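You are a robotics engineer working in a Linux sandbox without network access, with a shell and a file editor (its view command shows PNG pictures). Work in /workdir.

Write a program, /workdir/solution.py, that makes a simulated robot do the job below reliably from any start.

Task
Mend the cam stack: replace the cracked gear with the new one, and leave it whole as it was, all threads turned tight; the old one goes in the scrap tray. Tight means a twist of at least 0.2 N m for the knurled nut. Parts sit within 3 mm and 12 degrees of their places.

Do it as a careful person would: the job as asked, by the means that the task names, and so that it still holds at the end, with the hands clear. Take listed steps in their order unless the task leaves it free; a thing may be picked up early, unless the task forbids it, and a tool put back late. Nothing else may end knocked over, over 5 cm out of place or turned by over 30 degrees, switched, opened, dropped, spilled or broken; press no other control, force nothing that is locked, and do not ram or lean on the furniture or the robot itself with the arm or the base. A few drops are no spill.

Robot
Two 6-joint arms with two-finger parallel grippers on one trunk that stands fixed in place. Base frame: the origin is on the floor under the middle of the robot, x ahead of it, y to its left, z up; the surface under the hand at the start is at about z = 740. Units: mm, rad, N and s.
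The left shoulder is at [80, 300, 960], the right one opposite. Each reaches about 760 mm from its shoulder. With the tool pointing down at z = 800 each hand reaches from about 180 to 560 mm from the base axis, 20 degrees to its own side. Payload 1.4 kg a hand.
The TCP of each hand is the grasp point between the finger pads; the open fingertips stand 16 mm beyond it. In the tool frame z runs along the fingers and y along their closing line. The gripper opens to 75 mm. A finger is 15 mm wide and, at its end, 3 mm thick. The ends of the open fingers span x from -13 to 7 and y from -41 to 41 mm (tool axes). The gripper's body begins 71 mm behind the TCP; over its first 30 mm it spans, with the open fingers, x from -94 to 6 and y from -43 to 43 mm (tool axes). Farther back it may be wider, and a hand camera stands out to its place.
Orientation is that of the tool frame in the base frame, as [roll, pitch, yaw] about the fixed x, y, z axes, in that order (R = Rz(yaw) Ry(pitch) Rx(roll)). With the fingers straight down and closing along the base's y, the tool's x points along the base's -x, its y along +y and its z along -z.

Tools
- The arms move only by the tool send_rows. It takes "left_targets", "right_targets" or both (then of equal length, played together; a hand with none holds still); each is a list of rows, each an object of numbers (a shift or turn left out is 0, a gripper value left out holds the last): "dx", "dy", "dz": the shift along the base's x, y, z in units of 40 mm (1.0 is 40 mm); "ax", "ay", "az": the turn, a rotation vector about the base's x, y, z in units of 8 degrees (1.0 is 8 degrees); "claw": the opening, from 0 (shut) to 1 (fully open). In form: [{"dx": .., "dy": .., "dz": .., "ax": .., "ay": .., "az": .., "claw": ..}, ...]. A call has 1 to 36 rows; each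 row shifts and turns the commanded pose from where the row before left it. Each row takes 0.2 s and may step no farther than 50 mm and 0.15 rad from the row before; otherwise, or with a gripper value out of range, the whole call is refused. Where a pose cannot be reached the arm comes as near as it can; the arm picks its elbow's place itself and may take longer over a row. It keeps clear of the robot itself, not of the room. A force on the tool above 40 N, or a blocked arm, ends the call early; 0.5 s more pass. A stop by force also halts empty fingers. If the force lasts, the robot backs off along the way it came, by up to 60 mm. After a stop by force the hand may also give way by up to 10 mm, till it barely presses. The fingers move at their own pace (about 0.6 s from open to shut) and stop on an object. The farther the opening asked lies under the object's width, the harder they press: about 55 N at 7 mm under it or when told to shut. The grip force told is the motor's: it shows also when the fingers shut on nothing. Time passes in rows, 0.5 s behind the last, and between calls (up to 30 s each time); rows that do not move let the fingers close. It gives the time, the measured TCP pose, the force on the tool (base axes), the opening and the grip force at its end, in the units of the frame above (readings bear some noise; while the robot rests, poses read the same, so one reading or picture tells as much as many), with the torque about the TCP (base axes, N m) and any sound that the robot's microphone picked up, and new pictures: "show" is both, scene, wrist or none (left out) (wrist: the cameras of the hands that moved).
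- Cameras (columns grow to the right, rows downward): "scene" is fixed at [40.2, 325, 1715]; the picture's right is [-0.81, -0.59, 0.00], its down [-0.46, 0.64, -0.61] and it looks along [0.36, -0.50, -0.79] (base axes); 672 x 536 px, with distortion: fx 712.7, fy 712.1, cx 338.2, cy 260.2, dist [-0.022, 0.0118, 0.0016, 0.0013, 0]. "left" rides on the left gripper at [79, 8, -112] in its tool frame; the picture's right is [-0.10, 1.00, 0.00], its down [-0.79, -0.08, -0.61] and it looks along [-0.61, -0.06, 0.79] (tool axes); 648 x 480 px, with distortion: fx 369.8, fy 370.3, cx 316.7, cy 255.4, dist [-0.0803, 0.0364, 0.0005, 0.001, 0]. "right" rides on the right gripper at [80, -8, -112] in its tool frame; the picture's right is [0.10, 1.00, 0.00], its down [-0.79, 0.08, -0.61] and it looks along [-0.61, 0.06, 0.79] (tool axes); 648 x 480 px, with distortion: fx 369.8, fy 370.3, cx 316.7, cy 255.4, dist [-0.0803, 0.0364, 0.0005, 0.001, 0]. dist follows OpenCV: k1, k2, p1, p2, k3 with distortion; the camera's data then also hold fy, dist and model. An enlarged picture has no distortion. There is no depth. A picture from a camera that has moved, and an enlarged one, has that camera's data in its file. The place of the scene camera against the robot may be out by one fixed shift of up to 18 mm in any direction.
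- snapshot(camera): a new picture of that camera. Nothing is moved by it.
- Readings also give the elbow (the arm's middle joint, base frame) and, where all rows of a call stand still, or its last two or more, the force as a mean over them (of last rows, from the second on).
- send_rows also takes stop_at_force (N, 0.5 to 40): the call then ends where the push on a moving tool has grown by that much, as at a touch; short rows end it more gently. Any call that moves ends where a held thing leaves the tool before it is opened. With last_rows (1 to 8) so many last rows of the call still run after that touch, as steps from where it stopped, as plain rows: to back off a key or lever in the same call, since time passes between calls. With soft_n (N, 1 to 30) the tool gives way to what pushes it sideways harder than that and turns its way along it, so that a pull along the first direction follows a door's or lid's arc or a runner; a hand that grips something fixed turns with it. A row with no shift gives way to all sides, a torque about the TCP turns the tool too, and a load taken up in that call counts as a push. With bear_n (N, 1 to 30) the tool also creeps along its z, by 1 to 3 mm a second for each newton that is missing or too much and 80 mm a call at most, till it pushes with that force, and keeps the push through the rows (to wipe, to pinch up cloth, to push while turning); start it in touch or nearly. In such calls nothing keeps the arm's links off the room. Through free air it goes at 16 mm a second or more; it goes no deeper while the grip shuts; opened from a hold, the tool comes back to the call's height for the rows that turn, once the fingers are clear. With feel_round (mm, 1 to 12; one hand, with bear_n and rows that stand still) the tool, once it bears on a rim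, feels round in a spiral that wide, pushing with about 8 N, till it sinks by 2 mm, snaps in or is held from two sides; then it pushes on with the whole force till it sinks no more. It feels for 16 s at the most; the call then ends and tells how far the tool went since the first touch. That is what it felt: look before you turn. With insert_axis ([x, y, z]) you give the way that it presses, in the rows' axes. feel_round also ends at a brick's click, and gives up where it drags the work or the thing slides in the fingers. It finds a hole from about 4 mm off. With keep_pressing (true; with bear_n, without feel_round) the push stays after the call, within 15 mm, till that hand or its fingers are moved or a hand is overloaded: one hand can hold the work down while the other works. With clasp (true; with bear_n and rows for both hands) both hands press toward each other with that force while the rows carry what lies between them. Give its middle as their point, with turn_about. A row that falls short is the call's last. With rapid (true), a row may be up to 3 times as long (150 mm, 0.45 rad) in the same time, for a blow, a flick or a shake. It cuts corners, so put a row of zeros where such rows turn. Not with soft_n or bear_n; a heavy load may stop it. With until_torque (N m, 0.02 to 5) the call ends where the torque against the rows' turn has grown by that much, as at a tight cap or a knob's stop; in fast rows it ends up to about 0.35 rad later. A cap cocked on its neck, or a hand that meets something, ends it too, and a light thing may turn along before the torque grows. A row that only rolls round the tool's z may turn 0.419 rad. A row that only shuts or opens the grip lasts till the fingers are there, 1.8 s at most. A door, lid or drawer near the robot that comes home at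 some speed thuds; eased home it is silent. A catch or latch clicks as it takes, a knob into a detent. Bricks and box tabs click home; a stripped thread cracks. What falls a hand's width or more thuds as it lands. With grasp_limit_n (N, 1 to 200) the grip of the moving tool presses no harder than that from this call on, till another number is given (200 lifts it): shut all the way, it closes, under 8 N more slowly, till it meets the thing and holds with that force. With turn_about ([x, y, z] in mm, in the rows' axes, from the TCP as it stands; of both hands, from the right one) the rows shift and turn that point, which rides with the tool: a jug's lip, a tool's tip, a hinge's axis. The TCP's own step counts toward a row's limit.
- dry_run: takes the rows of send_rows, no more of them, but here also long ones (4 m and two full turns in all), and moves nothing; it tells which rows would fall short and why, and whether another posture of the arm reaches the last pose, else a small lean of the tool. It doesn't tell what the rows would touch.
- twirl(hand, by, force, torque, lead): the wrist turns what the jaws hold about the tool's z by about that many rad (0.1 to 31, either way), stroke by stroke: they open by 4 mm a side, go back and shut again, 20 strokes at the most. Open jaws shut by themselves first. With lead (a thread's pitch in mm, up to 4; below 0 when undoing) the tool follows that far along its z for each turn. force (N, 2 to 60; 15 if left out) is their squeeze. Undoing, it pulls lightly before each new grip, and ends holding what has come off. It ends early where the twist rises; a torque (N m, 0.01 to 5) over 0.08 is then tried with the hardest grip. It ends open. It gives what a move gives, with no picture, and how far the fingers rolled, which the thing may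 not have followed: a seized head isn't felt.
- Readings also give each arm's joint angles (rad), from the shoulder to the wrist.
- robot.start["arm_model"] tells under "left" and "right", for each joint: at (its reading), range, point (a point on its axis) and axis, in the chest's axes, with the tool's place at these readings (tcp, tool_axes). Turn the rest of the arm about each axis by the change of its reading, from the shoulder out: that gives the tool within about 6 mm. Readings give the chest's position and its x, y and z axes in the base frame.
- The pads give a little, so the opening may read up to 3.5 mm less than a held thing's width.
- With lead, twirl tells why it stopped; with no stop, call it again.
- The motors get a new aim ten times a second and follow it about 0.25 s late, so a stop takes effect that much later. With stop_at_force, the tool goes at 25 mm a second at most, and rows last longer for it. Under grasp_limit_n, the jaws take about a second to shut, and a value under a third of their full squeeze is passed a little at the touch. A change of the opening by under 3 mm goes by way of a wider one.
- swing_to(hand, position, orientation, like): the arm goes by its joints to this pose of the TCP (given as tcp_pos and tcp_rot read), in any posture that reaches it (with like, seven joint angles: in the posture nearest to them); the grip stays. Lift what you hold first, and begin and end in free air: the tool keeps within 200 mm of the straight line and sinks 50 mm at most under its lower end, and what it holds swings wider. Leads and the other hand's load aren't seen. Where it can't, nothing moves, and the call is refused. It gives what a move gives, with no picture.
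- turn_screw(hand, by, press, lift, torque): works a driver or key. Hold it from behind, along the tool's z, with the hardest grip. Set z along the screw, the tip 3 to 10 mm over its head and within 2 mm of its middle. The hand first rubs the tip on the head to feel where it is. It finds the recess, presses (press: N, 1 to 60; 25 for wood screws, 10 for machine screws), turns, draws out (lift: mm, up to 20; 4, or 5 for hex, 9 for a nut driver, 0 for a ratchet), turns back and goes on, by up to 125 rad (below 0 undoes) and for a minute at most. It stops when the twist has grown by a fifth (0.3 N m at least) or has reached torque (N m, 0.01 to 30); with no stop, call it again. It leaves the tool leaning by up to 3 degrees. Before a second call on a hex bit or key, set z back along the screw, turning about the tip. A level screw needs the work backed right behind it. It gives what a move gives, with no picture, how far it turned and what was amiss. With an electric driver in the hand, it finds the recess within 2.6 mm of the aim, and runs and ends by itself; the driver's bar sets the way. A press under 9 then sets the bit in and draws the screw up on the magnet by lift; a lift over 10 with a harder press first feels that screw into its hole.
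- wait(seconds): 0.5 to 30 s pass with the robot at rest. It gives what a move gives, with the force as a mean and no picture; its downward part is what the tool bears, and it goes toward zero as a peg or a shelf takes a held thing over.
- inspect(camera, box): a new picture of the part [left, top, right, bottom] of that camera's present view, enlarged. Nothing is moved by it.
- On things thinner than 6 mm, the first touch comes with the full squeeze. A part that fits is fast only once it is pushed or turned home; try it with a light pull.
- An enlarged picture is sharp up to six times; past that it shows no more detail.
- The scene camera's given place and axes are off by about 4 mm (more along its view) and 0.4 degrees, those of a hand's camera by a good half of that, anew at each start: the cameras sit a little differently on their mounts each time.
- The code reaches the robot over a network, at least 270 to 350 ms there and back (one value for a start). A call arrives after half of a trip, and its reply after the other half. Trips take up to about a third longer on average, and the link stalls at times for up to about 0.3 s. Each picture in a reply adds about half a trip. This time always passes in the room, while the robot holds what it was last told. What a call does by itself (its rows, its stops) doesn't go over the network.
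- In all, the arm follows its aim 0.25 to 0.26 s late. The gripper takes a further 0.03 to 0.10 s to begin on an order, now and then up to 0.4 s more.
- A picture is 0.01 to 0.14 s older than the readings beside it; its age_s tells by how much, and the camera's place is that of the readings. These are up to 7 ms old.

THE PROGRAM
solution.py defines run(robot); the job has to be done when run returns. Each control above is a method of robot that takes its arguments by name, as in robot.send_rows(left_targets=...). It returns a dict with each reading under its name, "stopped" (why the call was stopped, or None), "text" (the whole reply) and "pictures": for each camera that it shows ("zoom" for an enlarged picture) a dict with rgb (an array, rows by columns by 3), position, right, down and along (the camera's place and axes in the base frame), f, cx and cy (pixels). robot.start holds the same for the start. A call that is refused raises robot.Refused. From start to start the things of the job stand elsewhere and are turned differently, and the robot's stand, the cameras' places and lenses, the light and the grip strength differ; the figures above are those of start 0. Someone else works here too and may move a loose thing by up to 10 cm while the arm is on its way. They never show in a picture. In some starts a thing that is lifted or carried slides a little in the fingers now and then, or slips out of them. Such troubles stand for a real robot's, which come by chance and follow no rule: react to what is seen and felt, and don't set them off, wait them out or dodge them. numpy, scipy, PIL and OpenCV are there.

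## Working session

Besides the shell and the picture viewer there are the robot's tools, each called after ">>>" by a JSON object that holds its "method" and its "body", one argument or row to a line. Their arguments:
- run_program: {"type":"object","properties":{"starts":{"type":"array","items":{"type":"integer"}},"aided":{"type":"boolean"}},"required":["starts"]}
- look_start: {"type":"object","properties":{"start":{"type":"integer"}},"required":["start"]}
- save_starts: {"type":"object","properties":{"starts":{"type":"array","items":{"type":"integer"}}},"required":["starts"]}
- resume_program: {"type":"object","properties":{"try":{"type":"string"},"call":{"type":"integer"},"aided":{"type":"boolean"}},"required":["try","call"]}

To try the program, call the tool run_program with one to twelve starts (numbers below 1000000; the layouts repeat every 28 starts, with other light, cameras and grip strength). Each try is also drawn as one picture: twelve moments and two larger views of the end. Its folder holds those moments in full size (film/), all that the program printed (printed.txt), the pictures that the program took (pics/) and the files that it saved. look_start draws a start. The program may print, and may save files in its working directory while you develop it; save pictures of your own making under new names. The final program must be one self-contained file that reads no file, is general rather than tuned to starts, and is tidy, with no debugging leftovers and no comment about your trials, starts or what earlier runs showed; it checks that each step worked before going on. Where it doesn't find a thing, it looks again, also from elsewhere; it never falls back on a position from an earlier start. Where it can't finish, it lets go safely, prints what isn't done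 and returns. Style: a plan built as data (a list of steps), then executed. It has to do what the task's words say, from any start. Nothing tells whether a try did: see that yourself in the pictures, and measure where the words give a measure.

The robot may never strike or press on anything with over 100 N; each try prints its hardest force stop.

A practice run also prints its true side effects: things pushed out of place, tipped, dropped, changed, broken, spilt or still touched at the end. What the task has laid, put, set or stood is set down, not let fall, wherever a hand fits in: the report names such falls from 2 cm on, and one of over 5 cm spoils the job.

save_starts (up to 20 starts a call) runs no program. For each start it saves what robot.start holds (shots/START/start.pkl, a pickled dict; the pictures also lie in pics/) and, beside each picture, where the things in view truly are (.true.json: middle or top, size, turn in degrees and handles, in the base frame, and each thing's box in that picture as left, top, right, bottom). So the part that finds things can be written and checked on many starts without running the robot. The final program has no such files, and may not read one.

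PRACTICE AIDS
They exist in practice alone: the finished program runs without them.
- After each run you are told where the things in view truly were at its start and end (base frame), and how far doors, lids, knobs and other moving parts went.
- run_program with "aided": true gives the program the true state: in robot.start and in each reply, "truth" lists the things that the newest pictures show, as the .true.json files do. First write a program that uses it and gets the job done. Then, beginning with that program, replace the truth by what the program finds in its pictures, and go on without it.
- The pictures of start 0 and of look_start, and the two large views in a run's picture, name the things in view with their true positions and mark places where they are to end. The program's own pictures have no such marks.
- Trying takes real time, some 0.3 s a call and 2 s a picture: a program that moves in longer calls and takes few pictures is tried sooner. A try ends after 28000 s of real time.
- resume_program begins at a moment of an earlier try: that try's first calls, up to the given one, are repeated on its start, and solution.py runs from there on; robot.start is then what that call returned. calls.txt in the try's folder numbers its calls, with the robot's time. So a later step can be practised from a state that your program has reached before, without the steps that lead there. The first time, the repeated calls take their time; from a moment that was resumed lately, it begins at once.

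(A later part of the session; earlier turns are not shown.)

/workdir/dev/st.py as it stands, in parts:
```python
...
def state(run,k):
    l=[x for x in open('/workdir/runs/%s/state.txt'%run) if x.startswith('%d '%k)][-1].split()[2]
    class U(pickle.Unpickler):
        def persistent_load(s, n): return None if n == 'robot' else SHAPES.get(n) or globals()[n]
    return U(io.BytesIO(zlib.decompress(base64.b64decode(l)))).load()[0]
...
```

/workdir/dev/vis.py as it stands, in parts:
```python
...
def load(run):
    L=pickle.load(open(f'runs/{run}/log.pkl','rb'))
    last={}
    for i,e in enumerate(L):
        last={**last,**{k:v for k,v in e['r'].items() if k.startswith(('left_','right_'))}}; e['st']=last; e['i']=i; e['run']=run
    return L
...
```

```bash
cd /workdir && cat > tmp/q2.py <<'E'
import pickle,sys,numpy as np
def show(run, lo=0, hi=99999):
    L=pickle.load(open(f'/workdir/runs/{run}/log.pkl','rb'))
    for i,e in enumerate(L):
        if not lo<=i<=hi: continue
        t=e['r'].get('truth') or []
        n=[x for x in t if x['name']=='knurled nut']; p=[x for x in t if x['name']=='pressure plate']
        c=sorted([x for x in t if x['name']=='pattern cam'],key=lambda x:-x['centre'][2])
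        if n and p:
            n=n[0]; p=p[0]; r=e['r']
            print(i,e['name'][:4],'nut',n['yaw'],n['centre'],n['foot_top_z'],n['tilt'],'plate',p['yaw'],p['centre'],p['foot_top_z'],p['tilt'],'cam',c[0]['yaw'],c[0]['foot_top_z'],'Mz',r.get('right_torque',[0]*3)[2],'F',r.get('right_ft_force'),'g',r.get('right_finger_gap'))
if __name__=='__main__': show(sys.argv[1],*map(int,sys.argv[2:]))
E
python3 tmp/q2.py 029_start84 | sed 's/\.0\b//g' | awk 'NR>18' | awk '{k=$4" "$7" "$8" "$9" "$12" "$15" "$16" "$17; if (k!=l) print; l=k}' | cut -c1-170 | awk 'NR<16 || NR>34' | head -120
```

```text
18 send nut -103 [464, -130, 870] [863, 878] 0 plate -72 [464, -130, 854] [850, 858] 0 cam -90 [840, 850] Mz -0.04 F [-1.4, -0.5, -0.6] g 40.8
21 send nut -103 [464, -130, 870] [862, 878] 0 plate -72 [464, -130, 854] [850, 858] 0 cam -90 [840, 850] Mz 0.01 F [0.4, -0.1, 0.5] g 24.9
22 send nut 43 [464, -130, 869] [862, 877] 0 plate -72 [464, -130, 854] [850, 858] 0 cam -90 [840, 850] Mz 0.07 F [0.4, 0.4, 0.4] g 24.9
27 send nut -172 [464, -130, 869] [861, 876] 0 plate -72 [464, -130, 854] [850, 858] 0 cam -90 [840, 850] Mz 0.02 F [-0.5, -0.9, -0.5] g 24.7
34 send nut -27 [464, -130, 868] [860, 875] 0 plate -72 [464, -130, 854] [850, 858] 0 cam -90 [840, 850] Mz 0.04 F [-0.9, -1.4, 0.5] g 25
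39 send nut 119 [464, -130, 867] [860, 875] 0 plate -72 [464, -130, 854] [850, 858] 0 cam -90 [840, 850] Mz 0.08 F [0.5, -0.4, 0.5] g 24.7
44 send nut -95 [464, -130, 866] [859, 874] 0 plate -72 [464, -130, 854] [850, 858] 0 cam -90 [840, 850] Mz 0.07 F [-2.9, -2.6, 0.1] g 24.7
55 send nut 65 [464, -130, 866] [858, 873] 0 plate -72 [464, -130, 854] [850, 858] 0 cam -90 [840, 850] Mz 0.08 F [-4.4, -1.9, -2.5] g 24.1
60 send nut -60 [464, -130, 865] [858, 873] 0 plate -72 [464, -130, 854] [850, 858] 0 cam -90 [840, 850] Mz 0.05 F [-2, -1.9, 0.5] g 24.4
66 send nut -61 [464, -130, 865] [858, 873] 0 plate -72 [464, -130, 854] [850, 858] 0 cam -90 [840, 850] Mz 0.02 F [-1.8, -1.6, -0.7] g 24.3
67 send nut -64 [464, -130, 865] [858, 873] 0 plate -72 [464, -130, 854] [850, 858] 0 cam -90 [840, 850] Mz 0.09 F [0.2, -0.6, -0.1] g 24.3
68 send nut -66 [464, -130, 865] [858, 873] 0 plate -72 [464, -130, 854] [850, 858] 0 cam -90 [840, 850] Mz 0 F [-0.3, -1.3, 0.3] g 24.3
69 send nut -68 [464, -130, 865] [858, 873] 0 plate -72 [464, -130, 854] [850, 858] 0 cam -90 [840, 850] Mz 0.02 F [-0.3, -1.2, 0.3] g 24.3
70 send nut -69 [464, -130, 865] [858, 873] 0 plate -72 [464, -130, 854] [850, 858] 0 cam -90 [840, 850] Mz 0.08 F [1.4, -0.2, -0.2] g 24.3
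71 send nut -72 [464, -130, 865] [858, 873] 0 plate -72 [464, -130, 854] [850, 858] 0 cam -90 [840, 850] Mz 0.09 F [-1.2, -1.4, 0.7] g 24.3
97 send nut -104 [464, -130, 865] [858, 873] 0 plate -72 [464, -130, 854] [850, 858] 0 cam -89 [840, 850] Mz -0.53 F [-1.8, 0.7, -0.6] g 24.1
98 send nut -103 [464, -130, 865] [858, 873] 0 plate -71 [464, -130, 854] [850, 858] 0 cam -89 [840, 850] Mz -0.56 F [-2.5, 0.4, 0.1] g 24.1
99 send nut -102 [464, -130, 865] [858, 873] 0 plate -71 [464, -130, 854] [850, 858] 0 cam -89 [840, 850] Mz -0.54 F [0.1, 1.8, 0.2] g 24.1
101 send nut -101 [464, -130, 865] [858, 873] 0 plate -71 [464, -130, 854] [850, 858] 0 cam -89 [840, 850] Mz -0.47 F [1, 1.1, 0.9] g 23.9
102 send nut -100 [464, -130, 865] [858, 873] 0 plate -70 [464, -130, 854] [850, 858] 0 cam -88 [840, 850] Mz -0.6 F [-3.2, 0.1, 0.5] g 23.9
103 send nut -99 [464, -130, 865] [858, 873] 0 plate -70 [464, -130, 854] [850, 858] 0 cam -88 [840, 850] Mz -0.52 F [-1.2, 0.9, 0.3] g 24.1
104 send nut -98 [464, -130, 865] [858, 873] 0 plate -70 [464, -130, 854] [850, 858] 0 cam -88 [840, 850] Mz -0.55 F [-3.1, 0.7, -0.7] g 24.1
105 send nut -96 [464, -130, 865] [858, 873] 0 plate -70 [464, -130, 854] [850, 858] 0 cam -88 [840, 850] Mz -0.62 F [2.2, 2.6, 0.7] g 24.1
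106 send nut -95 [464, -130, 865] [858, 873] 0 plate -69 [464, -130, 854] [850, 858] 0 cam -87 [840, 850] Mz -0.53 F [0.4, 0.7, 0.2] g 24.1
107 send nut -93 [464, -130, 865] [858, 873] 0 plate -69 [464, -130, 854] [850, 858] 0 cam -87 [840, 850] Mz -0.44 F [-0.5, 1.2, -0.1] g 24.1
108 send nut -89 [464, -130, 865] [858, 873] 0 plate -68 [464, -130, 854] [850, 858] 0 cam -86 [840, 850] Mz -0.15 F [-2.2, -1.8, -0.1] g 24.1
109 send nut -86 [464, -130, 865] [858, 873] 0 plate -66 [464, -130, 854] [850, 858] 0 cam -84 [840, 850] Mz -0.09 F [-1.3, 0.1, 0.7] g 24.1
110 send nut -84 [464, -130, 865] [858, 873] 0 plate -64 [464, -130, 854] [850, 858] 0 cam -83 [840, 850] Mz -0.18 F [-1.2, -0.9, -0.4] g 24.1
111 send nut -82 [464, -130, 865] [858, 873] 0 plate -63 [464, -130, 854] [850, 858] 0 cam -81 [840, 850] Mz -0.1 F [-0.1, 0.3, 0.7] g 24.1
112 send nut -80 [464, -130, 865] [858, 873] 0 plate -61 [464, -130, 854] [850, 858] 0 cam -80 [840, 850] Mz -0.08 F [-1.4, 0.1, -0.6] g 24.1
113 send nut -78 [464, -130, 865] [858, 873] 0 plate -59 [464, -130, 854] [850, 858] 0 cam -78 [840, 850] Mz -0.1 F [0.5, -0.2, -0.1] g 24.1
114 send nut -76 [464, -130, 865] [858, 873] 0 plate -58 [464, -130, 854] [850, 858] 0 cam -78 [840, 850] Mz -0.06 F [-1.2, -0.5, 0] g 24.1
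116 send nut -78 [464, -130, 865] [858, 873] 0 plate -59 [464, -130, 854] [850, 858] 0 cam -79 [840, 850] Mz 0.03 F [2.7, 0.4, 0.5] g 24.1
117 send nut -80 [464, -130, 865] [858, 873] 0 plate -60 [464, -130, 854] [850, 858] 0 cam -79 [840, 850] Mz 0.06 F [1.8, 0.4, 0.9] g 24.1
118 send nut -82 [464, -130, 865] [858, 873] 0 plate -60 [464, -130, 854] [850, 858] 0 cam -79 [840, 850] Mz 0.09 F [0.7, -0.8, 0.1] g 24.1
119 send nut -83 [464, -130, 865] [858, 873] 0 plate -61 [464, -130, 854] [850, 858] 0 cam -80 [840, 850] Mz 0.09 F [-1.2, -1, 0.9] g 24.1
120 send nut -86 [464, -130, 865] [858, 873] 0 plate -62 [464, -130, 854] [850, 858] 0 cam -81 [840, 850] Mz 0.1 F [3.1, 0.5, 0.3] g 24.1
121 send nut -87 [464, -130, 865] [858, 873] 0 plate -64 [464, -130, 854] [850, 858] 0 cam -83 [840, 850] Mz 0.11 F [0.2, 0, 0.3] g 24.1
122 send nut -89 [464, -130, 865] [858, 873] 0 plate -65 [464, -130, 854] [850, 858] 0 cam -84 [840, 850] Mz 0.05 F [-0.1, -1, 0.3] g 24.1
123 send nut -91 [464, -130, 865] [858, 873] 0 plate -67 [464, -130, 854] [850, 858] 0 cam -85 [840, 850] Mz 0.14 F [5.4, 1.1, 0.5] g 24.1
124 send nut -93 [464, -130, 865] [858, 873] 0 plate -68 [464, -130, 854] [850, 858] 0 cam -87 [840, 850] Mz 0.09 F [2.8, 0.9, 0.6] g 24.1
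125 send nut -95 [464, -130, 865] [858, 873] 0 plate -70 [464, -130, 854] [850, 858] 0 cam -88 [840, 850] Mz 0.06 F [0.5, -0.9, 0] g 24.1
126 send nut -97 [464, -130, 865] [858, 873] 0 plate -72 [464, -130, 854] [850, 858] 0 cam -89 [840, 850] Mz 0.1 F [0.8, -0.5, 0.3] g 24.1
127 send nut -99 [464, -130, 865] [858, 873] 0 plate -73 [464, -130, 854] [850, 858] 0 cam -91 [840, 850] Mz 0.08 F [0.3, -0.6, 0] g 24.1
128 send nut -101 [464, -130, 865] [858, 873] 0 plate -74 [464, -130, 854] [850, 858] 0 cam -91 [840, 850] Mz 0.13 F [1.5, -0.7, -0.5] g 24.1
129 send nut -103 [464, -130, 865] [857, 873] 0 plate -74 [464, -130, 854] [850, 858] 0 cam -92 [840, 850] Mz 0.05 F [-1, -1.4, -0.1] g 24.1
130 send nut -105 [464, -130, 865] [857, 873] 0 plate -75 [464, -130, 854] [850, 858] 0 cam -92 [840, 850] Mz 0.07 F [-0.4, -0.8, 0.1] g 24.1
131 send nut -107 [464, -130, 865] [857, 873] 0 plate -76 [464, -130, 854] [850, 858] 0 cam -93 [840, 850] Mz 0.15 F [6.2, 1.4, 1.6] g 24.1
132 send nut -109 [464, -130, 865] [857, 872] 0 plate -77 [464, -130, 854] [850, 858] 0 cam -94 [840, 850] Mz 0.13 F [0.8, -1.7, 0.1] g 24.1
133 send nut -111 [464, -130, 865] [857, 872] 0 plate -78 [464, -130, 854] [850, 858] 0 cam -95 [840, 850] Mz 0.06 F [2, -0.9, 0.9] g 24.1
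134 send nut -113 [464, -130, 865] [857, 872] 0 plate -79 [464, -130, 854] [850, 858] 0 cam -96 [840, 850] Mz 0.11 F [-1.1, -0.8, 0.1] g 24.1
135 send nut -115 [464, -130, 865] [857, 872] 0 plate -80 [464, -130, 854] [850, 858] 0 cam -96 [840, 850] Mz 0.11 F [1.1, -1, 0.3] g 24.1
136 send nut -117 [464, -130, 865] [857, 872] 0 plate -80 [464, -130, 854] [850, 858] 0 cam -96 [840, 850] Mz 0.12 F [6, 1.4, 2.6] g 24.1
137 send nut -118 [464, -130, 865] [857, 872] 0 plate -81 [464, -130, 854] [850, 858] 0 cam -96 [840, 850] Mz 0.15 F [0.4, -0.7, 0.3] g 24.1
138 send nut -120 [464, -130, 865] [857, 872] 0 plate -81 [464, -130, 854] [850, 858] 0 cam -97 [840, 850] Mz 0.14 F [1, 0, 0.6] g 24.1
139 send nut -122 [464, -130, 865] [857, 872] 0 plate -82 [464, -130, 854] [850, 858] 0 cam -98 [840, 850] Mz 0.14 F [-0.4, -1.7, 0.6] g 24.1
140 send nut -124 [464, -130, 865] [857, 872] 0 plate -83 [464, -130, 854] [850, 858] 0 cam -98 [840, 850] Mz 0.14 F [-0.3, -1.2, -0.5] g 24.1
141 send nut -126 [464, -130, 865] [857, 872] 0 plate -84 [464, -130, 854] [850, 858] 0 cam -98 [840, 850] Mz 0.13 F [2.4, -0.5, 0.8] g 24.1
142 send nut -128 [464, -130, 865] [857, 872] 0 plate -84 [464, -130, 854] [850, 858] 0 cam -99 [840, 850] Mz 0.11 F [-1.3, -1.6, 0.6] g 24.1
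143 send nut -130 [464, -130, 865] [857, 872] 0 plate -85 [464, -130, 854] [850, 858] 0 cam -99 [840, 850] Mz 0.15 F [-1.4, -2.3, 0.3] g 24.1
144 send nut -132 [464, -130, 865] [857, 872] 0 plate -86 [464, -130, 854] [850, 858] 0 cam -100 [840, 850] Mz 0.11 F [0.8, -1.5, -0.7] g 24.1
145 send nut -134 [464, -130, 865] [857, 872] 0 plate -86 [464, -130, 854] [850, 858] 0 cam -100 [840, 850] Mz 0.15 F [0, -2, -1] g 24.1
146 send nut -136 [464, -130, 865] [857, 872] 0 plate -87 [464, -130, 854] [850, 858] 0 cam -100 [840, 850] Mz 0.12 F [-0.5, -0.9, -0.6] g 24.1
147 send nut -138 [464, -130, 865] [857, 872] 0 plate -88 [464, -130, 854] [850, 858] 0 cam -101 [840, 850] Mz 0.13 F [-2.8, -1.6, 0.1] g 24.1
148 send nut -140 [464, -130, 865] [857, 872] 0 plate -88 [464, -130, 854] [849, 858] 0 cam -101 [840, 850] Mz 0.14 F [3, -0.6, 0.4] g 24.1
149 send nut -142 [464, -130, 865] [857, 872] 0 plate -89 [464, -130, 854] [849, 858] 0 cam -102 [840, 850] Mz 0.18 F [1, 0.3, -0.7] g 24.1
150 send nut -144 [464, -130, 865] [857, 872] 0 plate -90 [464, -130, 854] [849, 858] 0 cam -102 [840, 850] Mz 0.15 F [1.2, 0.3, 0] g 24.1
151 send nut -146 [464, -130, 865] [857, 872] 0 plate -91 [464, -130, 854] [849, 858] 0 cam -103 [839, 850] Mz 0.17 F [0.8, -0.4, -0.5] g 24.1
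152 send nut -148 [464, -130, 865] [857, 872] 0 plate -92 [464, -130, 854] [849, 858] 0 cam -103 [839, 850] Mz 0.15 F [-1.7, -2, 0.3] g 24.1
153 send nut -149 [464, -130, 865] [857, 872] 0 plate -92 [464, -130, 854] [849, 858] 0 cam -103 [839, 850] Mz 0.05 F [4.2, 2.1, 0.5] g 24.1
154 send nut -152 [464, -130, 865] [857, 872] 0 plate -93 [464, -130, 854] [849, 858] 0 cam -104 [839, 850] Mz 0.18 F [0.1, -1, 0.8] g 24.1
155 send nut -153 [464, -130, 865] [857, 872] 0 plate -93 [464, -130, 854] [849, 858] 0 cam -104 [840, 850] Mz 0.16 F [1.6, -0.5, 0.9] g 24.1
156 send nut -156 [464, -130, 865] [857, 872] 0 plate -94 [464, -130, 854] [849, 858] 0 cam -104 [840, 850] Mz 0.15 F [-1.3, -1, 0.4] g 24.1
157 send nut -158 [464, -130, 865] [857, 872] 0 plate -95 [464, -130, 854] [849, 858] 0 cam -105 [840, 850] Mz 0.12 F [1.2, -1.3, 0.3] g 24.1
158 send nut -159 [464, -130, 865] [857, 872] 0 plate -95 [464, -130, 854] [849, 858] 0 cam -105 [840, 850] Mz 0.17 F [-1.5, -1.4, 0.5] g 24.1
159 send nut -161 [464, -130, 865] [857, 872] 0 plate -96 [464, -130, 854] [849, 858] 0 cam -105 [840, 850] Mz 0.14 F [-0.6, -0.6, 0.5] g 24.1
160 send nut -162 [464, -130, 865] [857, 872] 0 plate -96 [464, -130, 854] [850, 858] 0 cam -105 [840, 850] Mz 0.05 F [2.1, 1.5, -0.4] g 41.4
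163 send nut -162 [464, -130, 865] [857, 872] 0 plate -96 [464, -130, 854] [849, 858] 0 cam -105 [840, 850] Mz -0.02 F [-2, -0.1, 0.1] g 24.5
164 send nut 38 [464, -130, 865] [858, 873] 0 plate -10 [464, -130, 854] [850, 858] 0 cam -83 [840, 850] Mz -0.04 F [-2.2, -1.2, 0.1] g 24.5
169 send nut -123 [464, -130, 866] [859, 874] 0 plate -10 [464, -130, 854] [850, 858] 0 cam -83 [840, 850] Mz -0.02 F [1.4, 0.7, 0] g 24
175 send nut -62 [464, -130, 866] [859, 874] 0 plate -10 [464, -130, 854] [850, 858] 0 cam -83 [840, 850] Mz -0.04 F [3.7, 1.7, -0.2] g 24.2
180 send nut 98 [464, -130, 866] [858, 873] 0 plate -10 [464, -130, 854] [850, 858] 0 cam -83 [840, 850] Mz 0.06 F [-1.1, -1.3, -0.9] g 24.2
185 send nut -60 [464, -130, 865] [858, 873] 0 plate -17 [464, -130, 854] [850, 858] 0 cam -90 [840, 850] Mz 0.13 F [0.5, -2.2, -0.2] g 24.3
193 send nut -61 [464, -130, 865] [858, 873] 0 plate -17 [464, -130, 854] [850, 858] 0 cam -90 [840, 850] Mz 0.05 F [1.9, -0.1, 0.9] g 24.6
194 send nut -63 [464, -130, 865] [858, 873] 0 plate -18 [464, -130, 854] [850, 858] 0 cam -92 [840, 850] Mz 0.08 F [-0.1, -1.1, 0.2] g 24.6
195 send nut -65 [464, -130, 865] [858, 873] 0 plate -20 [464, -130, 854] [850, 858] 0 cam -93 [840, 850] Mz 0.08 F [2.5, -0.6, 0.1] g 24.6
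196 send nut -67 [464, -130, 865] [858, 873] 0 plate -22 [464, -130, 854] [850, 858] 0 cam -94 [840, 850] Mz 0.09 F [1, 0.5, 0.2] g 24.6
197 send nut -69 [464, -130, 865] [858, 873] 0 plate -22 [464, -130, 854] [850, 858] 0 cam -95 [840, 850] Mz 0.07 F [2.9, 0.4, -0.1] g 24.6
198 send nut -70 [464, -130, 865] [858, 873] 0 plate -22 [464, -130, 854] [850, 858] 0 cam -95 [840, 850] Mz 0.07 F [0, -0.7, 0] g 24.6
199 send nut -73 [464, -130, 865] [858, 873] 0 plate -23 [464, -130, 854] [850, 858] 0 cam -95 [840, 850] Mz 0.09 F [1.1, 0.1, -1] g 24.6
200 send nut -75 [464, -130, 865] [858, 873] 0 plate -23 [464, -130, 854] [850, 858] 0 cam -95 [840, 850] Mz 0.08 F [-2.2, -0.8, 0.7] g 24.6
201 send nut -77 [464, -130, 865] [858, 873] 0 plate -24 [464, -130, 854] [850, 858] 0 cam -96 [840, 850] Mz 0.04 F [1.1, 0.4, -0.5] g 24.6
202 send nut -78 [464, -130, 865] [858, 873] 0 plate -25 [464, -130, 854] [850, 858] 0 cam -97 [840, 850] Mz 0.12 F [0.6, 0.7, 1.1] g 24.6
203 send nut -81 [464, -130, 865] [858, 873] 0 plate -27 [464, -130, 854] [850, 858] 0 cam -99 [840, 850] Mz 0.08 F [0.9, -0.4, -0.5] g 24.6
204 send nut -82 [464, -130, 865] [858, 873] 0 plate -28 [464, -130, 854] [850, 858] 0 cam -100 [840, 850] Mz 0.13 F [1.3, 0.1, 0] g 24.6
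205 send nut -84 [464, -130, 865] [858, 873] 0 plate -30 [464, -130, 854] [850, 858] 0 cam -101 [840, 850] Mz 0.12 F [2.1, 0.4, -0.3] g 24.6
206 send nut -86 [464, -130, 865] [858, 873] 0 plate -30 [464, -130, 854] [850, 858] 0 cam -102 [840, 850] Mz 0.09 F [-0.9, -2.1, -0.3] g 24.6
207 send nut -88 [464, -130, 865] [858, 873] 0 plate -31 [464, -130, 854] [850, 858] 0 cam -102 [840, 850] Mz 0.14 F [-2.1, -1.5, -0.8] g 24.6
208 send nut -90 [464, -130, 865] [858, 873] 0 plate -31 [464, -130, 854] [850, 858] 0 cam -103 [840, 850] Mz 0.12 F [4.9, 0.8, 0.3] g 24.6
209 send nut -92 [464, -130, 865] [858, 873] 0 plate -32 [464, -130, 854] [850, 858] 0 cam -103 [840, 850] Mz 0.11 F [4.3, 1.2, 0.8] g 24.6
210 send nut -94 [464, -130, 865] [858, 873] 0 plate -32 [464, -130, 854] [850, 858] 0 cam -103 [840, 850] Mz 0.11 F [0, 0, -0.1] g 24.6
211 send nut -96 [464, -130, 865] [858, 873] 0 plate -33 [464, -130, 854] [850, 858] 0 cam -103 [840, 850] Mz 0.1 F [-0.1, -0.5, -0.4] g 24.6
212 send nut -98 [464, -130, 865] [858, 873] 0 plate -33 [464, -130, 854] [850, 858] 0 cam -104 [840, 850] Mz 0.16 F [-4.9, -3.6, 0.2] g 24.6
213 send nut -100 [464, -130, 865] [858, 873] 0 plate -33 [464, -130, 854] [850, 858] 0 cam -104 [840, 850] Mz 0.13 F [2, 0.1, 1.3] g 24.6
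214 send nut -102 [464, -130, 865] [858, 873] 0 plate -34 [464, -130, 854] [850, 858] 0 cam -104 [840, 850] Mz 0.1 F [1.6, -0.6, 0.2] g 24.6
215 send nut -104 [464, -130, 865] [858, 873] 0 plate -34 [464, -130, 854] [850, 858] 0 cam -104 [840, 850] Mz 0.17 F [5, 1.9, 0.8] g 24.6
216 send nut -106 [464, -130, 865] [857, 873] 0 plate -35 [464, -130, 854] [850, 858] 0 cam -104 [840, 850] Mz 0.15 F [3, -0.4, 0.5] g 24.6
217 send nut -108 [464, -130, 865] [857, 873] 0 plate -35 [464, -130, 854] [850, 858] 0 cam -104 [840, 850] Mz 0.12 F [1.4, -0.7, 1.3] g 24.6
218 send nut -110 [464, -130, 865] [857, 872] 0 plate -35 [464, -130, 854] [850, 858] 0 cam -104 [840, 850] Mz 0.13 F [1.3, -0.1, -0.6] g 24.6
219 send nut -112 [464, -130, 865] [857, 872] 0 plate -35 [464, -130, 854] [850, 858] 0 cam -105 [840, 850] Mz 0.08 F [0.1, -1.6, 0.6] g 24.6
220 send nut -114 [464, -130, 865] [857, 872] 0 plate -36 [464, -130, 854] [850, 858] 0 cam -105 [840, 850] Mz 0.11 F [5, 2.2, 0.4] g 24.6
221 send nut -116 [464, -130, 865] [857, 872] 0 plate -36 [464, -130, 854] [850, 858] 0 cam -105 [840, 850] Mz 0.12 F [0.3, -0.9, -0.4] g 24.6
222 send nut -118 [464, -130, 865] [857, 872] 0 plate -36 [464, -130, 854] [850, 858] 0 cam -105 [840, 850] Mz 0.14 F [2.5, 0.3, -0.5] g 24.6
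223 send nut -119 [464, -130, 865] [857, 872] 0 plate -37 [464, -130, 854] [850, 858] 0 cam -105 [840, 850] Mz 0.14 F [0.1, -0.4, -1.2] g 24.6
224 send nut -122 [464, -130, 865] [857, 872] 0 plate -37 [464, -130, 854] [850, 858] 0 cam -105 [840, 850] Mz 0.14 F [1.7, -0.7, 0.3] g 24.6
225 send nut -124 [464, -130, 865] [857, 872] 0 plate -38 [464, -130, 854] [850, 858] 0 cam -105 [840, 850] Mz 0.19 F [4.5, 1, 1.8] g 24.6
226 send nut -126 [464, -130, 865] [857, 872] 0 plate -38 [464, -130, 854] [850, 858] 0 cam -105 [840, 850] Mz 0.15 F [0.8, -0.5, 0.6] g 24.6
227 send nut -128 [464, -130, 865] [857, 872] 0 plate -38 [464, -130, 854] [850, 858] 0 cam -105 [840, 850] Mz 0.16 F [1.6, -0.7, -0.7] g 24.6
228 send nut -130 [464, -130, 865] [857, 872] 0 plate -39 [464, -130, 854] [850, 858] 0 cam -105 [840, 850] Mz 0.15 F [-1.3, -2.5, -0.5] g 24.6
229 send nut -130 [464, -130, 865] [857, 872] 0 plate -38 [464, -130, 854] [850, 858] 0 cam -105 [840, 850] Mz 0.04 F [1, -0.2, 0.9] g 41.2
```

```bash
cd /workdir && sed -n '/^STATE/,$p' runs/027_start2/solution.py | cut -c1-200 | tail -22; for s in 2 3 4 5; do echo == $s; python3 tmp/q2.py 027_start$s | sed 's/\.0\b//g' | awk '{k=$4" "$7" "$8" "$9" "$12" "$15" "$16" "$17; if (k!=l) print; l=k}' | cut -c1-150 | awk '/ 87[3-9]\] \[/{on=1} on' | awk '/\[859, 874\]/{on=1} on' | head -9; done
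```

```text
    print('GRIP dz', dz, 'tip z %.1f' % tip_height(job.arm.tool()))
def _run(robot):
    job = Job(robot); job.make_room(); job.survey(); arm = job.arm
    g = [t for t in robot.start['truth'] if t['name'] == 'new gear'][0]['centre'][0]
    v = {368: 0, 535: 0, 569: 1, 351: 1, 402: 2, 316: 2}[int(g)]
    print('VARIANT', v)
    if v == 0:
        regrip(job, 100, -6); ramp(job, -1, 0.45, 100, 35)
        regrip(job, 100, 6); ramp(job, -1, 0.45, 170, 55)
        regrip(job, 100, 0); ramp(job, -1, 0.45, 170, 55)
    else:
        job.find(job.new); job.find(job.tray)
        for s in ((job.unscrew,), (job.set_aside, job.nut), (job.fit, job.nut)): _attempt(job, 'x', *s)
        if v == 2:
            stroke = Job.stroke
            Job.stroke = lambda job, a, b, lean, push, **o: stroke(job, a, b, lean, 2 if 'until_torque' in o else push, **o)
        _attempt(job, 'x', job.tighten)
        regrip(job, 100, 0); ramp(job, -1, 0.45, 170, 55)
        regrip(job, 100, 6); ramp(job, -1, 0.45, 170, 55)
        regrip(job, 0, 0); ramp(job, 1, 0.9, 8)
        regrip(job, 100, 0); ramp(job, -1, 0.45, 170, 55)
    arm.send([41]); job.withdraw()
== 2
157 send nut -105 [464, -80, 866] [859, 874] 0 plate -78 [464, -80, 854] [850, 858] 0 cam -81 [840, 850] Mz 0.02 F [4.7, 2.5, 2.8] g 24.2
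158 send nut -110 [464, -80, 866] [859, 874] 0 plate -78 [464, -80, 854] [850, 858] 0 cam -81 [840, 850] Mz 0.04 F [4.1, 1.3, 2.1] g 24.2
159 send nut -116 [464, -80, 866] [859, 874] 0 plate -78 [464, -80, 854] [850, 858] 0 cam -81 [840, 850] Mz 0.01 F [-0.2, -0.3, 1.6] g 24.2
164 send nut 30 [464, -80, 866] [858, 873] 0 plate -78 [464, -80, 854] [850, 858] 0 cam -81 [840, 850] Mz 0.04 F [2, 0.9, 0.3] g 24.1
165 send nut 25 [464, -80, 865] [858, 873] 0 plate -78 [464, -80, 854] [850, 858] 0 cam -81 [840, 850] Mz 0.05 F [0.3, 0.9, 1.4] g 24.1
166 send nut 19 [464, -80, 865] [858, 873] 0 plate -78 [464, -80, 854] [850, 858] 0 cam -81 [840, 850] Mz 0.01 F [-3.9, -0.8, 0.1] g 24.1
167 send nut 16 [464, -80, 865] [858, 873] 0 plate -78 [464, -80, 854] [850, 858] 0 cam -81 [840, 850] Mz 0.03 F [-1.8, -0.6, 1.5] g 24.1
168 send nut 15 [464, -80, 865] [858, 873] 0 plate -78 [464, -80, 854] [850, 858] 0 cam -81 [840, 850] Mz -0.02 F [0.6, -0.4, 0.1] g 40.8
173 send nut -171 [464, -80, 865] [857, 872] 0 plate -98 [464, -80, 854] [849, 858] 0 cam -99 [840, 850] Mz -0.12 F [-2.5, -0.9, 0] g 24.1
== 3
157 send nut 102 [464, -80, 867] [859, 874] 0 plate -80 [464, -80, 854] [850, 858] 0 cam -81 [840, 850] Mz 0 F [2.6, 1.5, 2.4] g 24.4
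164 send nut -113 [464, -80, 866] [859, 874] 0 plate -80 [464, -80, 854] [850, 858] 0 cam -81 [840, 850] Mz 0 F [-0.6, -0.4, 1.6] g 24.2
165 send nut -119 [464, -80, 866] [859, 874] 0 plate -80 [464, -80, 854] [850, 858] 0 cam -81 [840, 850] Mz 0.02 F [-1.5, -0.6, 2.1] g 24.2
166 send nut -124 [464, -80, 866] [859, 874] 0 plate -80 [464, -80, 854] [850, 858] 0 cam -81 [840, 850] Mz 0.02 F [-0.7, 0.6, 0.7] g 24.2
171 send nut 21 [464, -80, 865] [858, 873] 0 plate -80 [464, -80, 854] [850, 858] 0 cam -81 [840, 850] Mz 0.02 F [-0.1, 0.9, 0.4] g 24.4
172 send nut 16 [464, -80, 865] [858, 873] 0 plate -80 [464, -80, 854] [850, 858] 0 cam -81 [840, 850] Mz 0.03 F [-1, -0.3, 1.1] g 24.4
173 send nut 10 [464, -80, 865] [858, 873] 0 plate -80 [464, -80, 854] [850, 858] 0 cam -81 [840, 850] Mz 0.05 F [1.2, 1.5, 1.8] g 24.4
178 send nut -142 [464, -80, 865] [857, 872] 0 plate -101 [464, -80, 854] [850, 858] 0 cam -100 [840, 850] Mz -0.04 F [-0.8, 0.3, 1.8] g 24.3
179 send nut -146 [464, -80, 865] [857, 872] 0 plate -101 [464, -80, 854] [850, 858] 0 cam -101 [840, 850] Mz 0.16 F [-3, -1.7, -0.4] g 24.3
== 4
160 send nut -110 [464, -80, 866] [859, 874] 0 plate -81 [464, -80, 854] [850, 858] 0 cam -82 [840, 850] Mz -0.03 F [1.4, 0.1, 3] g 24.4
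161 send nut -115 [464, -80, 866] [859, 874] 0 plate -81 [464, -80, 854] [850, 858] 0 cam -82 [840, 850] Mz 0.03 F [-0.9, 0.2, -0.7] g 24.4
162 send nut -120 [464, -80, 866] [859, 874] 0 plate -81 [464, -80, 854] [850, 858] 0 cam -82 [840, 850] Mz 0.04 F [-0.2, -0.6, 0.6] g 24.4
163 send nut -124 [464, -80, 866] [859, 874] 0 plate -81 [464, -80, 854] [850, 858] 0 cam -82 [840, 850] Mz 0.03 F [-1.1, -0.6, -0.8] g 24.4
167 send nut 22 [464, -80, 865] [858, 873] 0 plate -81 [464, -80, 854] [850, 858] 0 cam -82 [840, 850] Mz 0.04 F [0.3, -0.3, 0.7] g 24.2
168 send nut 16 [464, -80, 865] [858, 873] 0 plate -81 [464, -80, 854] [850, 858] 0 cam -82 [840, 850] Mz 0.04 F [-0.7, 0.2, 0.1] g 24.2
169 send nut 11 [464, -80, 865] [858, 873] 0 plate -81 [464, -80, 854] [850, 858] 0 cam -82 [840, 850] Mz 0 F [2.8, 2, 1.2] g 24.2
173 send nut -155 [464, -80, 865] [857, 872] 0 plate -99 [464, -80, 854] [850, 858] 0 cam -99 [840, 850] Mz -0.08 F [-0.7, -0.6, -0.1] g 24.4
174 send nut -158 [464, -80, 865] [857, 872] 0 plate -100 [464, -80, 854] [850, 858] 0 cam -99 [840, 850] Mz 0.13 F [-1.2, -1.7, 0] g 24.4
== 5
168 send nut -2 [464, -80, 867] [859, 874] 0 plate -78 [464, -80, 854] [850, 858] 0 cam -81 [840, 850] Mz 0.06 F [-5.7, -2.6, 0.1] g 24.3
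169 send nut -7 [464, -80, 867] [859, 874] 0 plate -78 [464, -80, 854] [850, 858] 0 cam -81 [840, 850] Mz 0.06 F [-4.4, -2.3, 0.4] g 24.3
170 send nut -12 [464, -80, 867] [859, 874] 0 plate -78 [464, -80, 854] [850, 858] 0 cam -81 [840, 850] Mz 0.04 F [-0.4, -0.7, -1] g 24.3
171 send nut -18 [464, -80, 867] [859, 874] 0 plate -78 [464, -80, 854] [850, 858] 0 cam -81 [840, 850] Mz 0.05 F [-0.6, -0.2, 0.5] g 24.3
176 send nut 143 [464, -80, 866] [858, 873] 0 plate -78 [464, -80, 854] [850, 858] 0 cam -81 [840, 850] Mz 0 F [-2.6, -1.8, 0] g 24.3
177 send nut 138 [464, -80, 866] [858, 873] 0 plate -78 [464, -80, 854] [850, 858] 0 cam -81 [840, 850] Mz 0.05 F [0.3, 0.6, -0.1] g 24.3
178 send nut 132 [464, -80, 866] [858, 873] 0 plate -78 [464, -80, 854] [850, 858] 0 cam -81 [840, 850] Mz -0.07 F [-1.2, -0.7, -1] g 24.4
179 send nut 127 [464, -80, 866] [858, 873] 0 plate -78 [464, -80, 854] [850, 858] 0 cam -81 [840, 850] Mz 0.03 F [-0.2, -0.1, -0.5] g 24.4
184 send nut -72 [464, -80, 865] [858, 873] 0 plate -79 [464, -80, 854] [850, 858] 0 cam -82 [840, 850] Mz 0.04 F [2.6, 0.9, 1.7] g 24.2
```

```bash
cd /workdir && cat > tmp/q3.py <<'E'
import pickle,sys,glob,numpy as np,re
for d in sorted(glob.glob('/workdir/runs/02[25]_*')+glob.glob('/workdir/runs/018_*')):
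    try: L=pickle.load(open(d+'/log.pkl','rb'))
    except Exception: continue
    st={int(l.split()[0]):int(l.split()[1]) for l in open(d+'/state.txt')}
    if 23 not in st: continue
    rows=[]
    for i in range(st[23],st.get(24,len(L)-1)+1):
        r=L[i]['r']; t=r.get('truth') or []
        n=[x for x in t if x['name']=='knurled nut']; p=[x for x in t if x['name']=='pressure plate']
        if n and p and L[i]['name']=='send_rows':
            n=n[0];p=p[0]
            rows.append((n['yaw'],n['centre'][2],n['foot_top_z'][0],p['yaw'],p['foot_top_z'][0],r['right_torque'][2],'S' if r['stopped'] else '', 'U' if 'until_torque' in L[i]['kw'] else '', np.subtract(p['centre'][:2],n['centre'][:2])))
    out=[];last=None
    for r in rows:
        if r[1]<=866 and r[2]<=858:
            k=(r[0],r[3])
            if k!=last or r[6]: out.append('%d(%d)p%d %.2f%s%s'%(r[0],r[2]-800,r[3],r[5],r[7],r[6]))
            last=k
    print(d.split('/')[-1],'p0',rows[0][3],rows[0][4],rows[0][8],'|',' ; '.join(out[:9]))
E
python3 tmp/q3.py
```

```text
018_start29 p0 -111.0 850.0 [0. 0.] | 159(57)p-111 0.02 ; 160(57)p-110 0.12 ; 178(57)p-91 -0.12 ; -168(57)p-77 0.01S ; -168(57)p-78 -0.10 ; 175(57)p-96 0.13 ; 175(57)p-97 0.05 ; -169(57)p-79 0.00S ; 176(57)p-95 0.10
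018_start33 p0 -83.0 850.0 [0. 0.] | -127(58)p-83 0.07
018_start39 p0 -76.0 850.0 [0. 0.] | -66(57)p-76 0.03
018_start43 p0 -79.0 850.0 [0. 0.] | -71(58)p-79 0.03
018_start46 p0 -80.0 850.0 [0. 0.] | -96(58)p-80 0.05
018_start55 p0 -79.0 850.0 [0. 0.] | -102(58)p-79 0.05
022_start57 p0 -79.0 850.0 [0. 0.] | 29(58)p-79 0.10U ; 23(58)p-79 0.06 ; 18(58)p-79 0.02 ; -101(58)p-79 -0.53US
022_start58 p0 -78.0 850.0 [0. 0.] | -78(58)p-78 0.08U ; -84(58)p-78 0.05 ; -89(58)p-78 0.01 ; 142(57)p-76 -0.14US ; 138(57)p-79 0.13 ; 135(57)p-81 0.15 ; 132(57)p-83 0.18 ; 129(57)p-86 0.14 ; 126(57)p-88 0.13
022_start60 p0 -82.0 850.0 [0. 0.] | 11(58)p-82 0.04U ; 6(58)p-82 0.03 ; 1(58)p-82 0.03 ; -4(58)p-82 0.08 ; -120(58)p-82 -0.42US ; -119(58)p-82 0.36 ; -120(58)p-82 0.44
022_start63 p0 -83.0 850.0 [0. 0.] | 22(58)p-83 0.01U ; 17(58)p-83 0.06 ; 12(58)p-83 0.09 ; 7(58)p-83 0.05 ; -108(58)p-83 -0.45US
022_start64 p0 -85.0 850.0 [0. 0.] | 15(58)p-85 0.00U ; 9(58)p-85 0.05 ; 3(58)p-85 0.05 ; -117(58)p-85 -0.29US
022_start65 p0 -75.0 850.0 [0. 0.] | 23(58)p-75 0.00U ; 17(58)p-75 0.00 ; 12(58)p-75 0.00 ; -109(58)p-75 -0.29US
022_start68 p0 -84.0 850.0 [0. 0.] | 21(58)p-84 0.01U ; 16(58)p-84 0.02 ; 11(58)p-84 0.04 ; 5(58)p-84 0.01 ; -107(58)p-84 -0.28US
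022_start69 p0 -86.0 850.0 [0. 0.] | -22(58)p-86 0.05U ; -27(58)p-86 0.05 ; -33(58)p-86 -0.02 ; -109(57)p-86 -0.30US ; -110(57)p-86 0.38
022_start73 p0 -87.0 850.0 [0. 0.] | 20(58)p-87 0.04U ; 15(58)p-87 0.07 ; 9(58)p-87 0.04 ; 7(58)p-87 0.07 ; -66(58)p-87 -0.45US
022_start76 p0 -82.0 850.0 [0. 0.] | 21(58)p-82 0.02U ; 15(58)p-82 0.01 ; 10(58)p-82 0.03 ; -112(58)p-82 -0.26US ; -113(58)p-82 0.44
025_start100 p0 -77.0 850.0 [0. 0.] | 22(58)p-77 0.07U ; 16(58)p-77 0.02 ; 11(58)p-77 0.00 ; -113(58)p-77 -0.23US
025_start102 p0 -82.0 850.0 [0. 0.] | 22(58)p-82 0.04U ; 16(58)p-82 0.05 ; 11(58)p-82 0.05 ; 5(58)p-82 0.00 ; -103(58)p-82 -0.37US
025_start103 p0 -89.0 850.0 [0. 0.] | 20(58)p-122 0.08U ; 15(58)p-127 0.11 ; 10(58)p-132 0.07 ; 5(58)p-137 0.09 ; 9(58)p-137 -0.01 ; 179(58)p-146 0.09U ; 175(57)p-149 0.10 ; 170(57)p-152 0.14 ; 166(57)p-155 0.12
025_start107 p0 -79.0 850.0 [0. 0.] | 16(58)p-79 0.07U ; 10(58)p-79 0.04 ; 5(58)p-79 0.07 ; 4(58)p-79 0.03 ; -145(57)p-162 -0.06US ; -149(57)p-164 0.16 ; -153(57)p-167 0.12 ; -157(57)p-169 0.16 ; -161(57)p-171 0.17
025_start84 p0 -72.0 850.0 [0. 0.] | 39(58)p-72 0.04U ; 34(58)p-72 0.07 ; 29(58)p-72 -0.01 ; 24(58)p-72 0.02 ; -105(58)p-72 -0.24US
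025_start87 p0 -81.0 850.0 [0. 0.] | 17(58)p-81 0.02U ; 13(58)p-81 0.01 ; 8(58)p-81 0.02 ; 3(58)p-81 0.02 ; -110(58)p-81 -0.41US
025_start89 p0 -75.0 850.0 [0. 0.] | 143(58)p-75 0.06U ; 138(58)p-75 0.07 ; 132(58)p-75 0.08 ; 4(58)p-75 -0.18US ; 3(58)p-75 0.44 ; 4(58)p-75 0.04
025_start90 p0 -80.0 850.0 [0. 0.] | 25(58)p-80 0.03U ; 20(58)p-80 0.04 ; 14(58)p-80 0.05 ; 13(58)p-80 0.02 ; -77(58)p-80 -0.32US
025_start94 p0 -78.0 850.0 [0. 0.] | 27(58)p-78 0.06U ; 22(58)p-78 0.04 ; 17(58)p-78 0.02 ; 13(58)p-78 0.01 ; -116(58)p-78 -0.52US ; -117(57)p-78 0.33 ; -118(57)p-79 0.13 ; -121(57)p-81 0.09 ; -122(57)p-82 0.13
025_start95 p0 -74.0 850.0 [0. 0.] | 17(58)p-74 0.04U ; 11(58)p-74 0.02 ; 5(58)p-74 0.07 ; -64(58)p-74 -0.34US
025_start98 p0 -77.0 850.0 [0. 0.] | 23(58)p-77 0.03U ; 18(58)p-77 0.03 ; 12(58)p-77 0.08 ; 13(58)p-77 0.00 ; -66(58)p-77 -0.33US ; -67(58)p-77 0.57
025_start99 p0 -81.0 850.0 [0. 0.] | 24(58)p-81 0.04U ; 18(58)p-81 0.06 ; 12(58)p-81 0.02 ; 13(58)p-81 -0.02 ; 173(58)p-81 0.06U ; 168(58)p-81 0.03 ; 162(58)p-81 -0.01 ; 115(58)p-81 -0.41US
```

```bash
cd /workdir && cat > tmp/q4.py <<'E'
import pickle,sys,glob,numpy as np,re
errs=[]
for d in sorted(glob.glob('/workdir/runs/02[25]_*')):
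    if d[-2:] in ('58','03','07','94'): continue
    try: L=pickle.load(open(d+'/log.pkl','rb'))
    except Exception: continue
    st={int(l.split()[0]):int(l.split()[1]) for l in open(d+'/state.txt')}
    if 24 not in st: continue
    ys=[];ms=[];y=None;tot=0
    for i in range(st[23],st[24]+1):
        t=L[i]['r'].get('truth') or []
        n=[x for x in t if x['name']=='knurled nut']
        if n:
            if y is not None:
                dd=(n[0]['yaw']-y)%360
                tot+= dd-360 if dd>30 else dd
            y=n[0]['yaw']
        for m in L[i].get('measures',[]):
            if m[0]=='knurled nut' and m[4] is not None: ms.append((tot,m[4][2,3]))
    e=[(872.5+(a-tot)/300, z-(872.5+(a-tot)/300)) for a,z in ms]
    print(d[-12:],' '.join('%.1f:%+.1f'%(a-872.5,b) for a,b in e))
    errs+=[b for a,b in e if a<875]
print(np.mean(errs),np.std(errs),np.min(errs),np.max(errs))
E
python3 tmp/q4.py
```

```text
/022_start57 6.9:-0.2 6.9:-0.8 6.2:-0.8 5.5:-1.0 4.8:-1.3 4.1:-1.4 3.4:-1.4 2.7:-1.7 1.9:-1.6 1.1:-1.7 0.4:-1.7
/022_start60 7.0:+0.0 7.0:-1.2 6.2:-1.2 5.5:-1.3 4.8:-1.4 4.1:-1.6 3.4:-1.6 2.7:-1.9 1.9:-1.9 1.1:-1.9 0.4:-2.0
/022_start63 6.9:-0.4 6.9:-0.6 6.2:-0.8 5.5:-0.7 4.8:-1.0 4.1:-1.0 3.4:-1.2 2.7:-1.3 1.9:-1.2 1.1:-1.5 0.4:-1.6
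/022_start64 6.9:-0.1 6.9:-1.2 6.2:-1.2 5.5:-1.4 4.8:-1.4 4.1:-1.6 3.4:-1.6 2.7:-1.6 1.9:-1.7 1.2:-1.8 0.4:-2.0
/022_start65 6.9:+0.1 6.9:-0.7 6.2:-1.9 5.5:-1.0 4.8:-1.2 4.1:-1.3 3.4:-1.5 2.7:-1.5 1.9:-1.7 1.2:-1.7 0.4:-1.8
/022_start68 6.9:-0.1 6.9:-0.8 6.2:-0.9 5.5:-1.0 4.8:-1.3 4.1:-1.5 3.4:-1.5 2.7:-1.6 1.9:-1.8 1.1:-1.9 0.4:-2.1
/022_start69 7.0:+0.0 7.0:-1.0 6.2:-0.9 5.5:-1.1 4.8:-1.2 4.0:-1.1 3.3:-1.3 2.6:-1.4 1.8:-1.5 1.0:-1.6 0.3:-1.7
/022_start73 6.9:-0.2 6.9:-0.9 6.2:-1.1 5.5:-1.2 4.8:-1.5 4.0:-1.6 3.3:-1.6 2.6:-1.6 1.8:-1.6 1.0:-1.8 0.2:-1.7
/022_start76 7.0:-0.3 7.0:-1.1 6.2:-0.8 5.5:-1.0 4.8:-1.1 4.1:-1.3 3.4:-1.4 2.7:-1.4 1.9:-1.4 1.2:-1.6 0.4:-1.6
025_start100 7.0:-0.0 7.0:-0.9 6.2:-1.1 5.5:-1.1 4.8:-1.3 4.1:-1.4 3.4:-1.4 2.7:-1.4 1.9:-1.5 1.2:-1.6 0.4:-1.7
025_start102 6.9:-0.0 6.9:-0.8 6.2:-1.2 5.5:-1.3 4.8:-1.3 4.1:-1.5 3.4:-1.5 2.7:-1.4 1.9:-1.8 1.1:-1.8 0.4:-1.7
/025_start84 7.0:-0.1 7.0:-0.6 6.2:-0.6 5.5:-0.9 4.8:-1.0 4.1:-1.0 3.4:-1.1 2.7:-1.0 1.9:-1.5 1.2:-1.6 0.4:-1.5
/025_start87 6.9:-0.1 6.9:-0.7 6.2:-0.7 5.5:-1.1 4.8:-1.2 4.1:-1.2 3.4:-1.4 2.7:-1.6 1.9:-1.7 1.1:-1.7 0.4:-1.9
/025_start89 6.9:-0.0 6.9:+0.3 6.2:-0.2 5.5:-0.3 4.8:-0.6 4.1:-0.5 3.4:-0.6 2.7:-0.8 1.9:-1.0 1.2:-1.1 0.4:-1.1
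/025_start90 6.9:-0.2 6.9:-1.0 6.2:-0.5 5.5:-0.4 4.8:-0.6 4.0:-0.7 3.3:-1.0 2.6:-0.9 1.8:-1.0 1.1:-1.1 0.3:-1.0
/025_start95 6.9:-0.1 6.9:-0.8 6.2:-0.8 5.5:-1.0 4.8:-1.0 4.0:-1.1 3.3:-1.3 2.6:-1.3 1.8:-1.4 1.0:-1.5 0.2:-1.7
/025_start98 7.0:-0.5 7.0:-1.2 6.2:-1.4 5.5:-1.6 4.8:-1.7 4.0:-1.8 3.3:-1.9 2.6:-2.1 1.8:-2.1 1.0:-1.9 0.3:-2.2
/025_start99 6.9:-0.1 6.9:-5.1 6.3:-0.0 5.6:-0.4 4.9:-0.6 4.2:-0.7 3.6:-1.0 2.9:-1.0 2.3:-1.1 1.6:-1.1 0.9:-1.4 0.2:-1.3
-1.597469354599587 0.29044153533296346 -2.1756879981837756 -0.95176976067944
```

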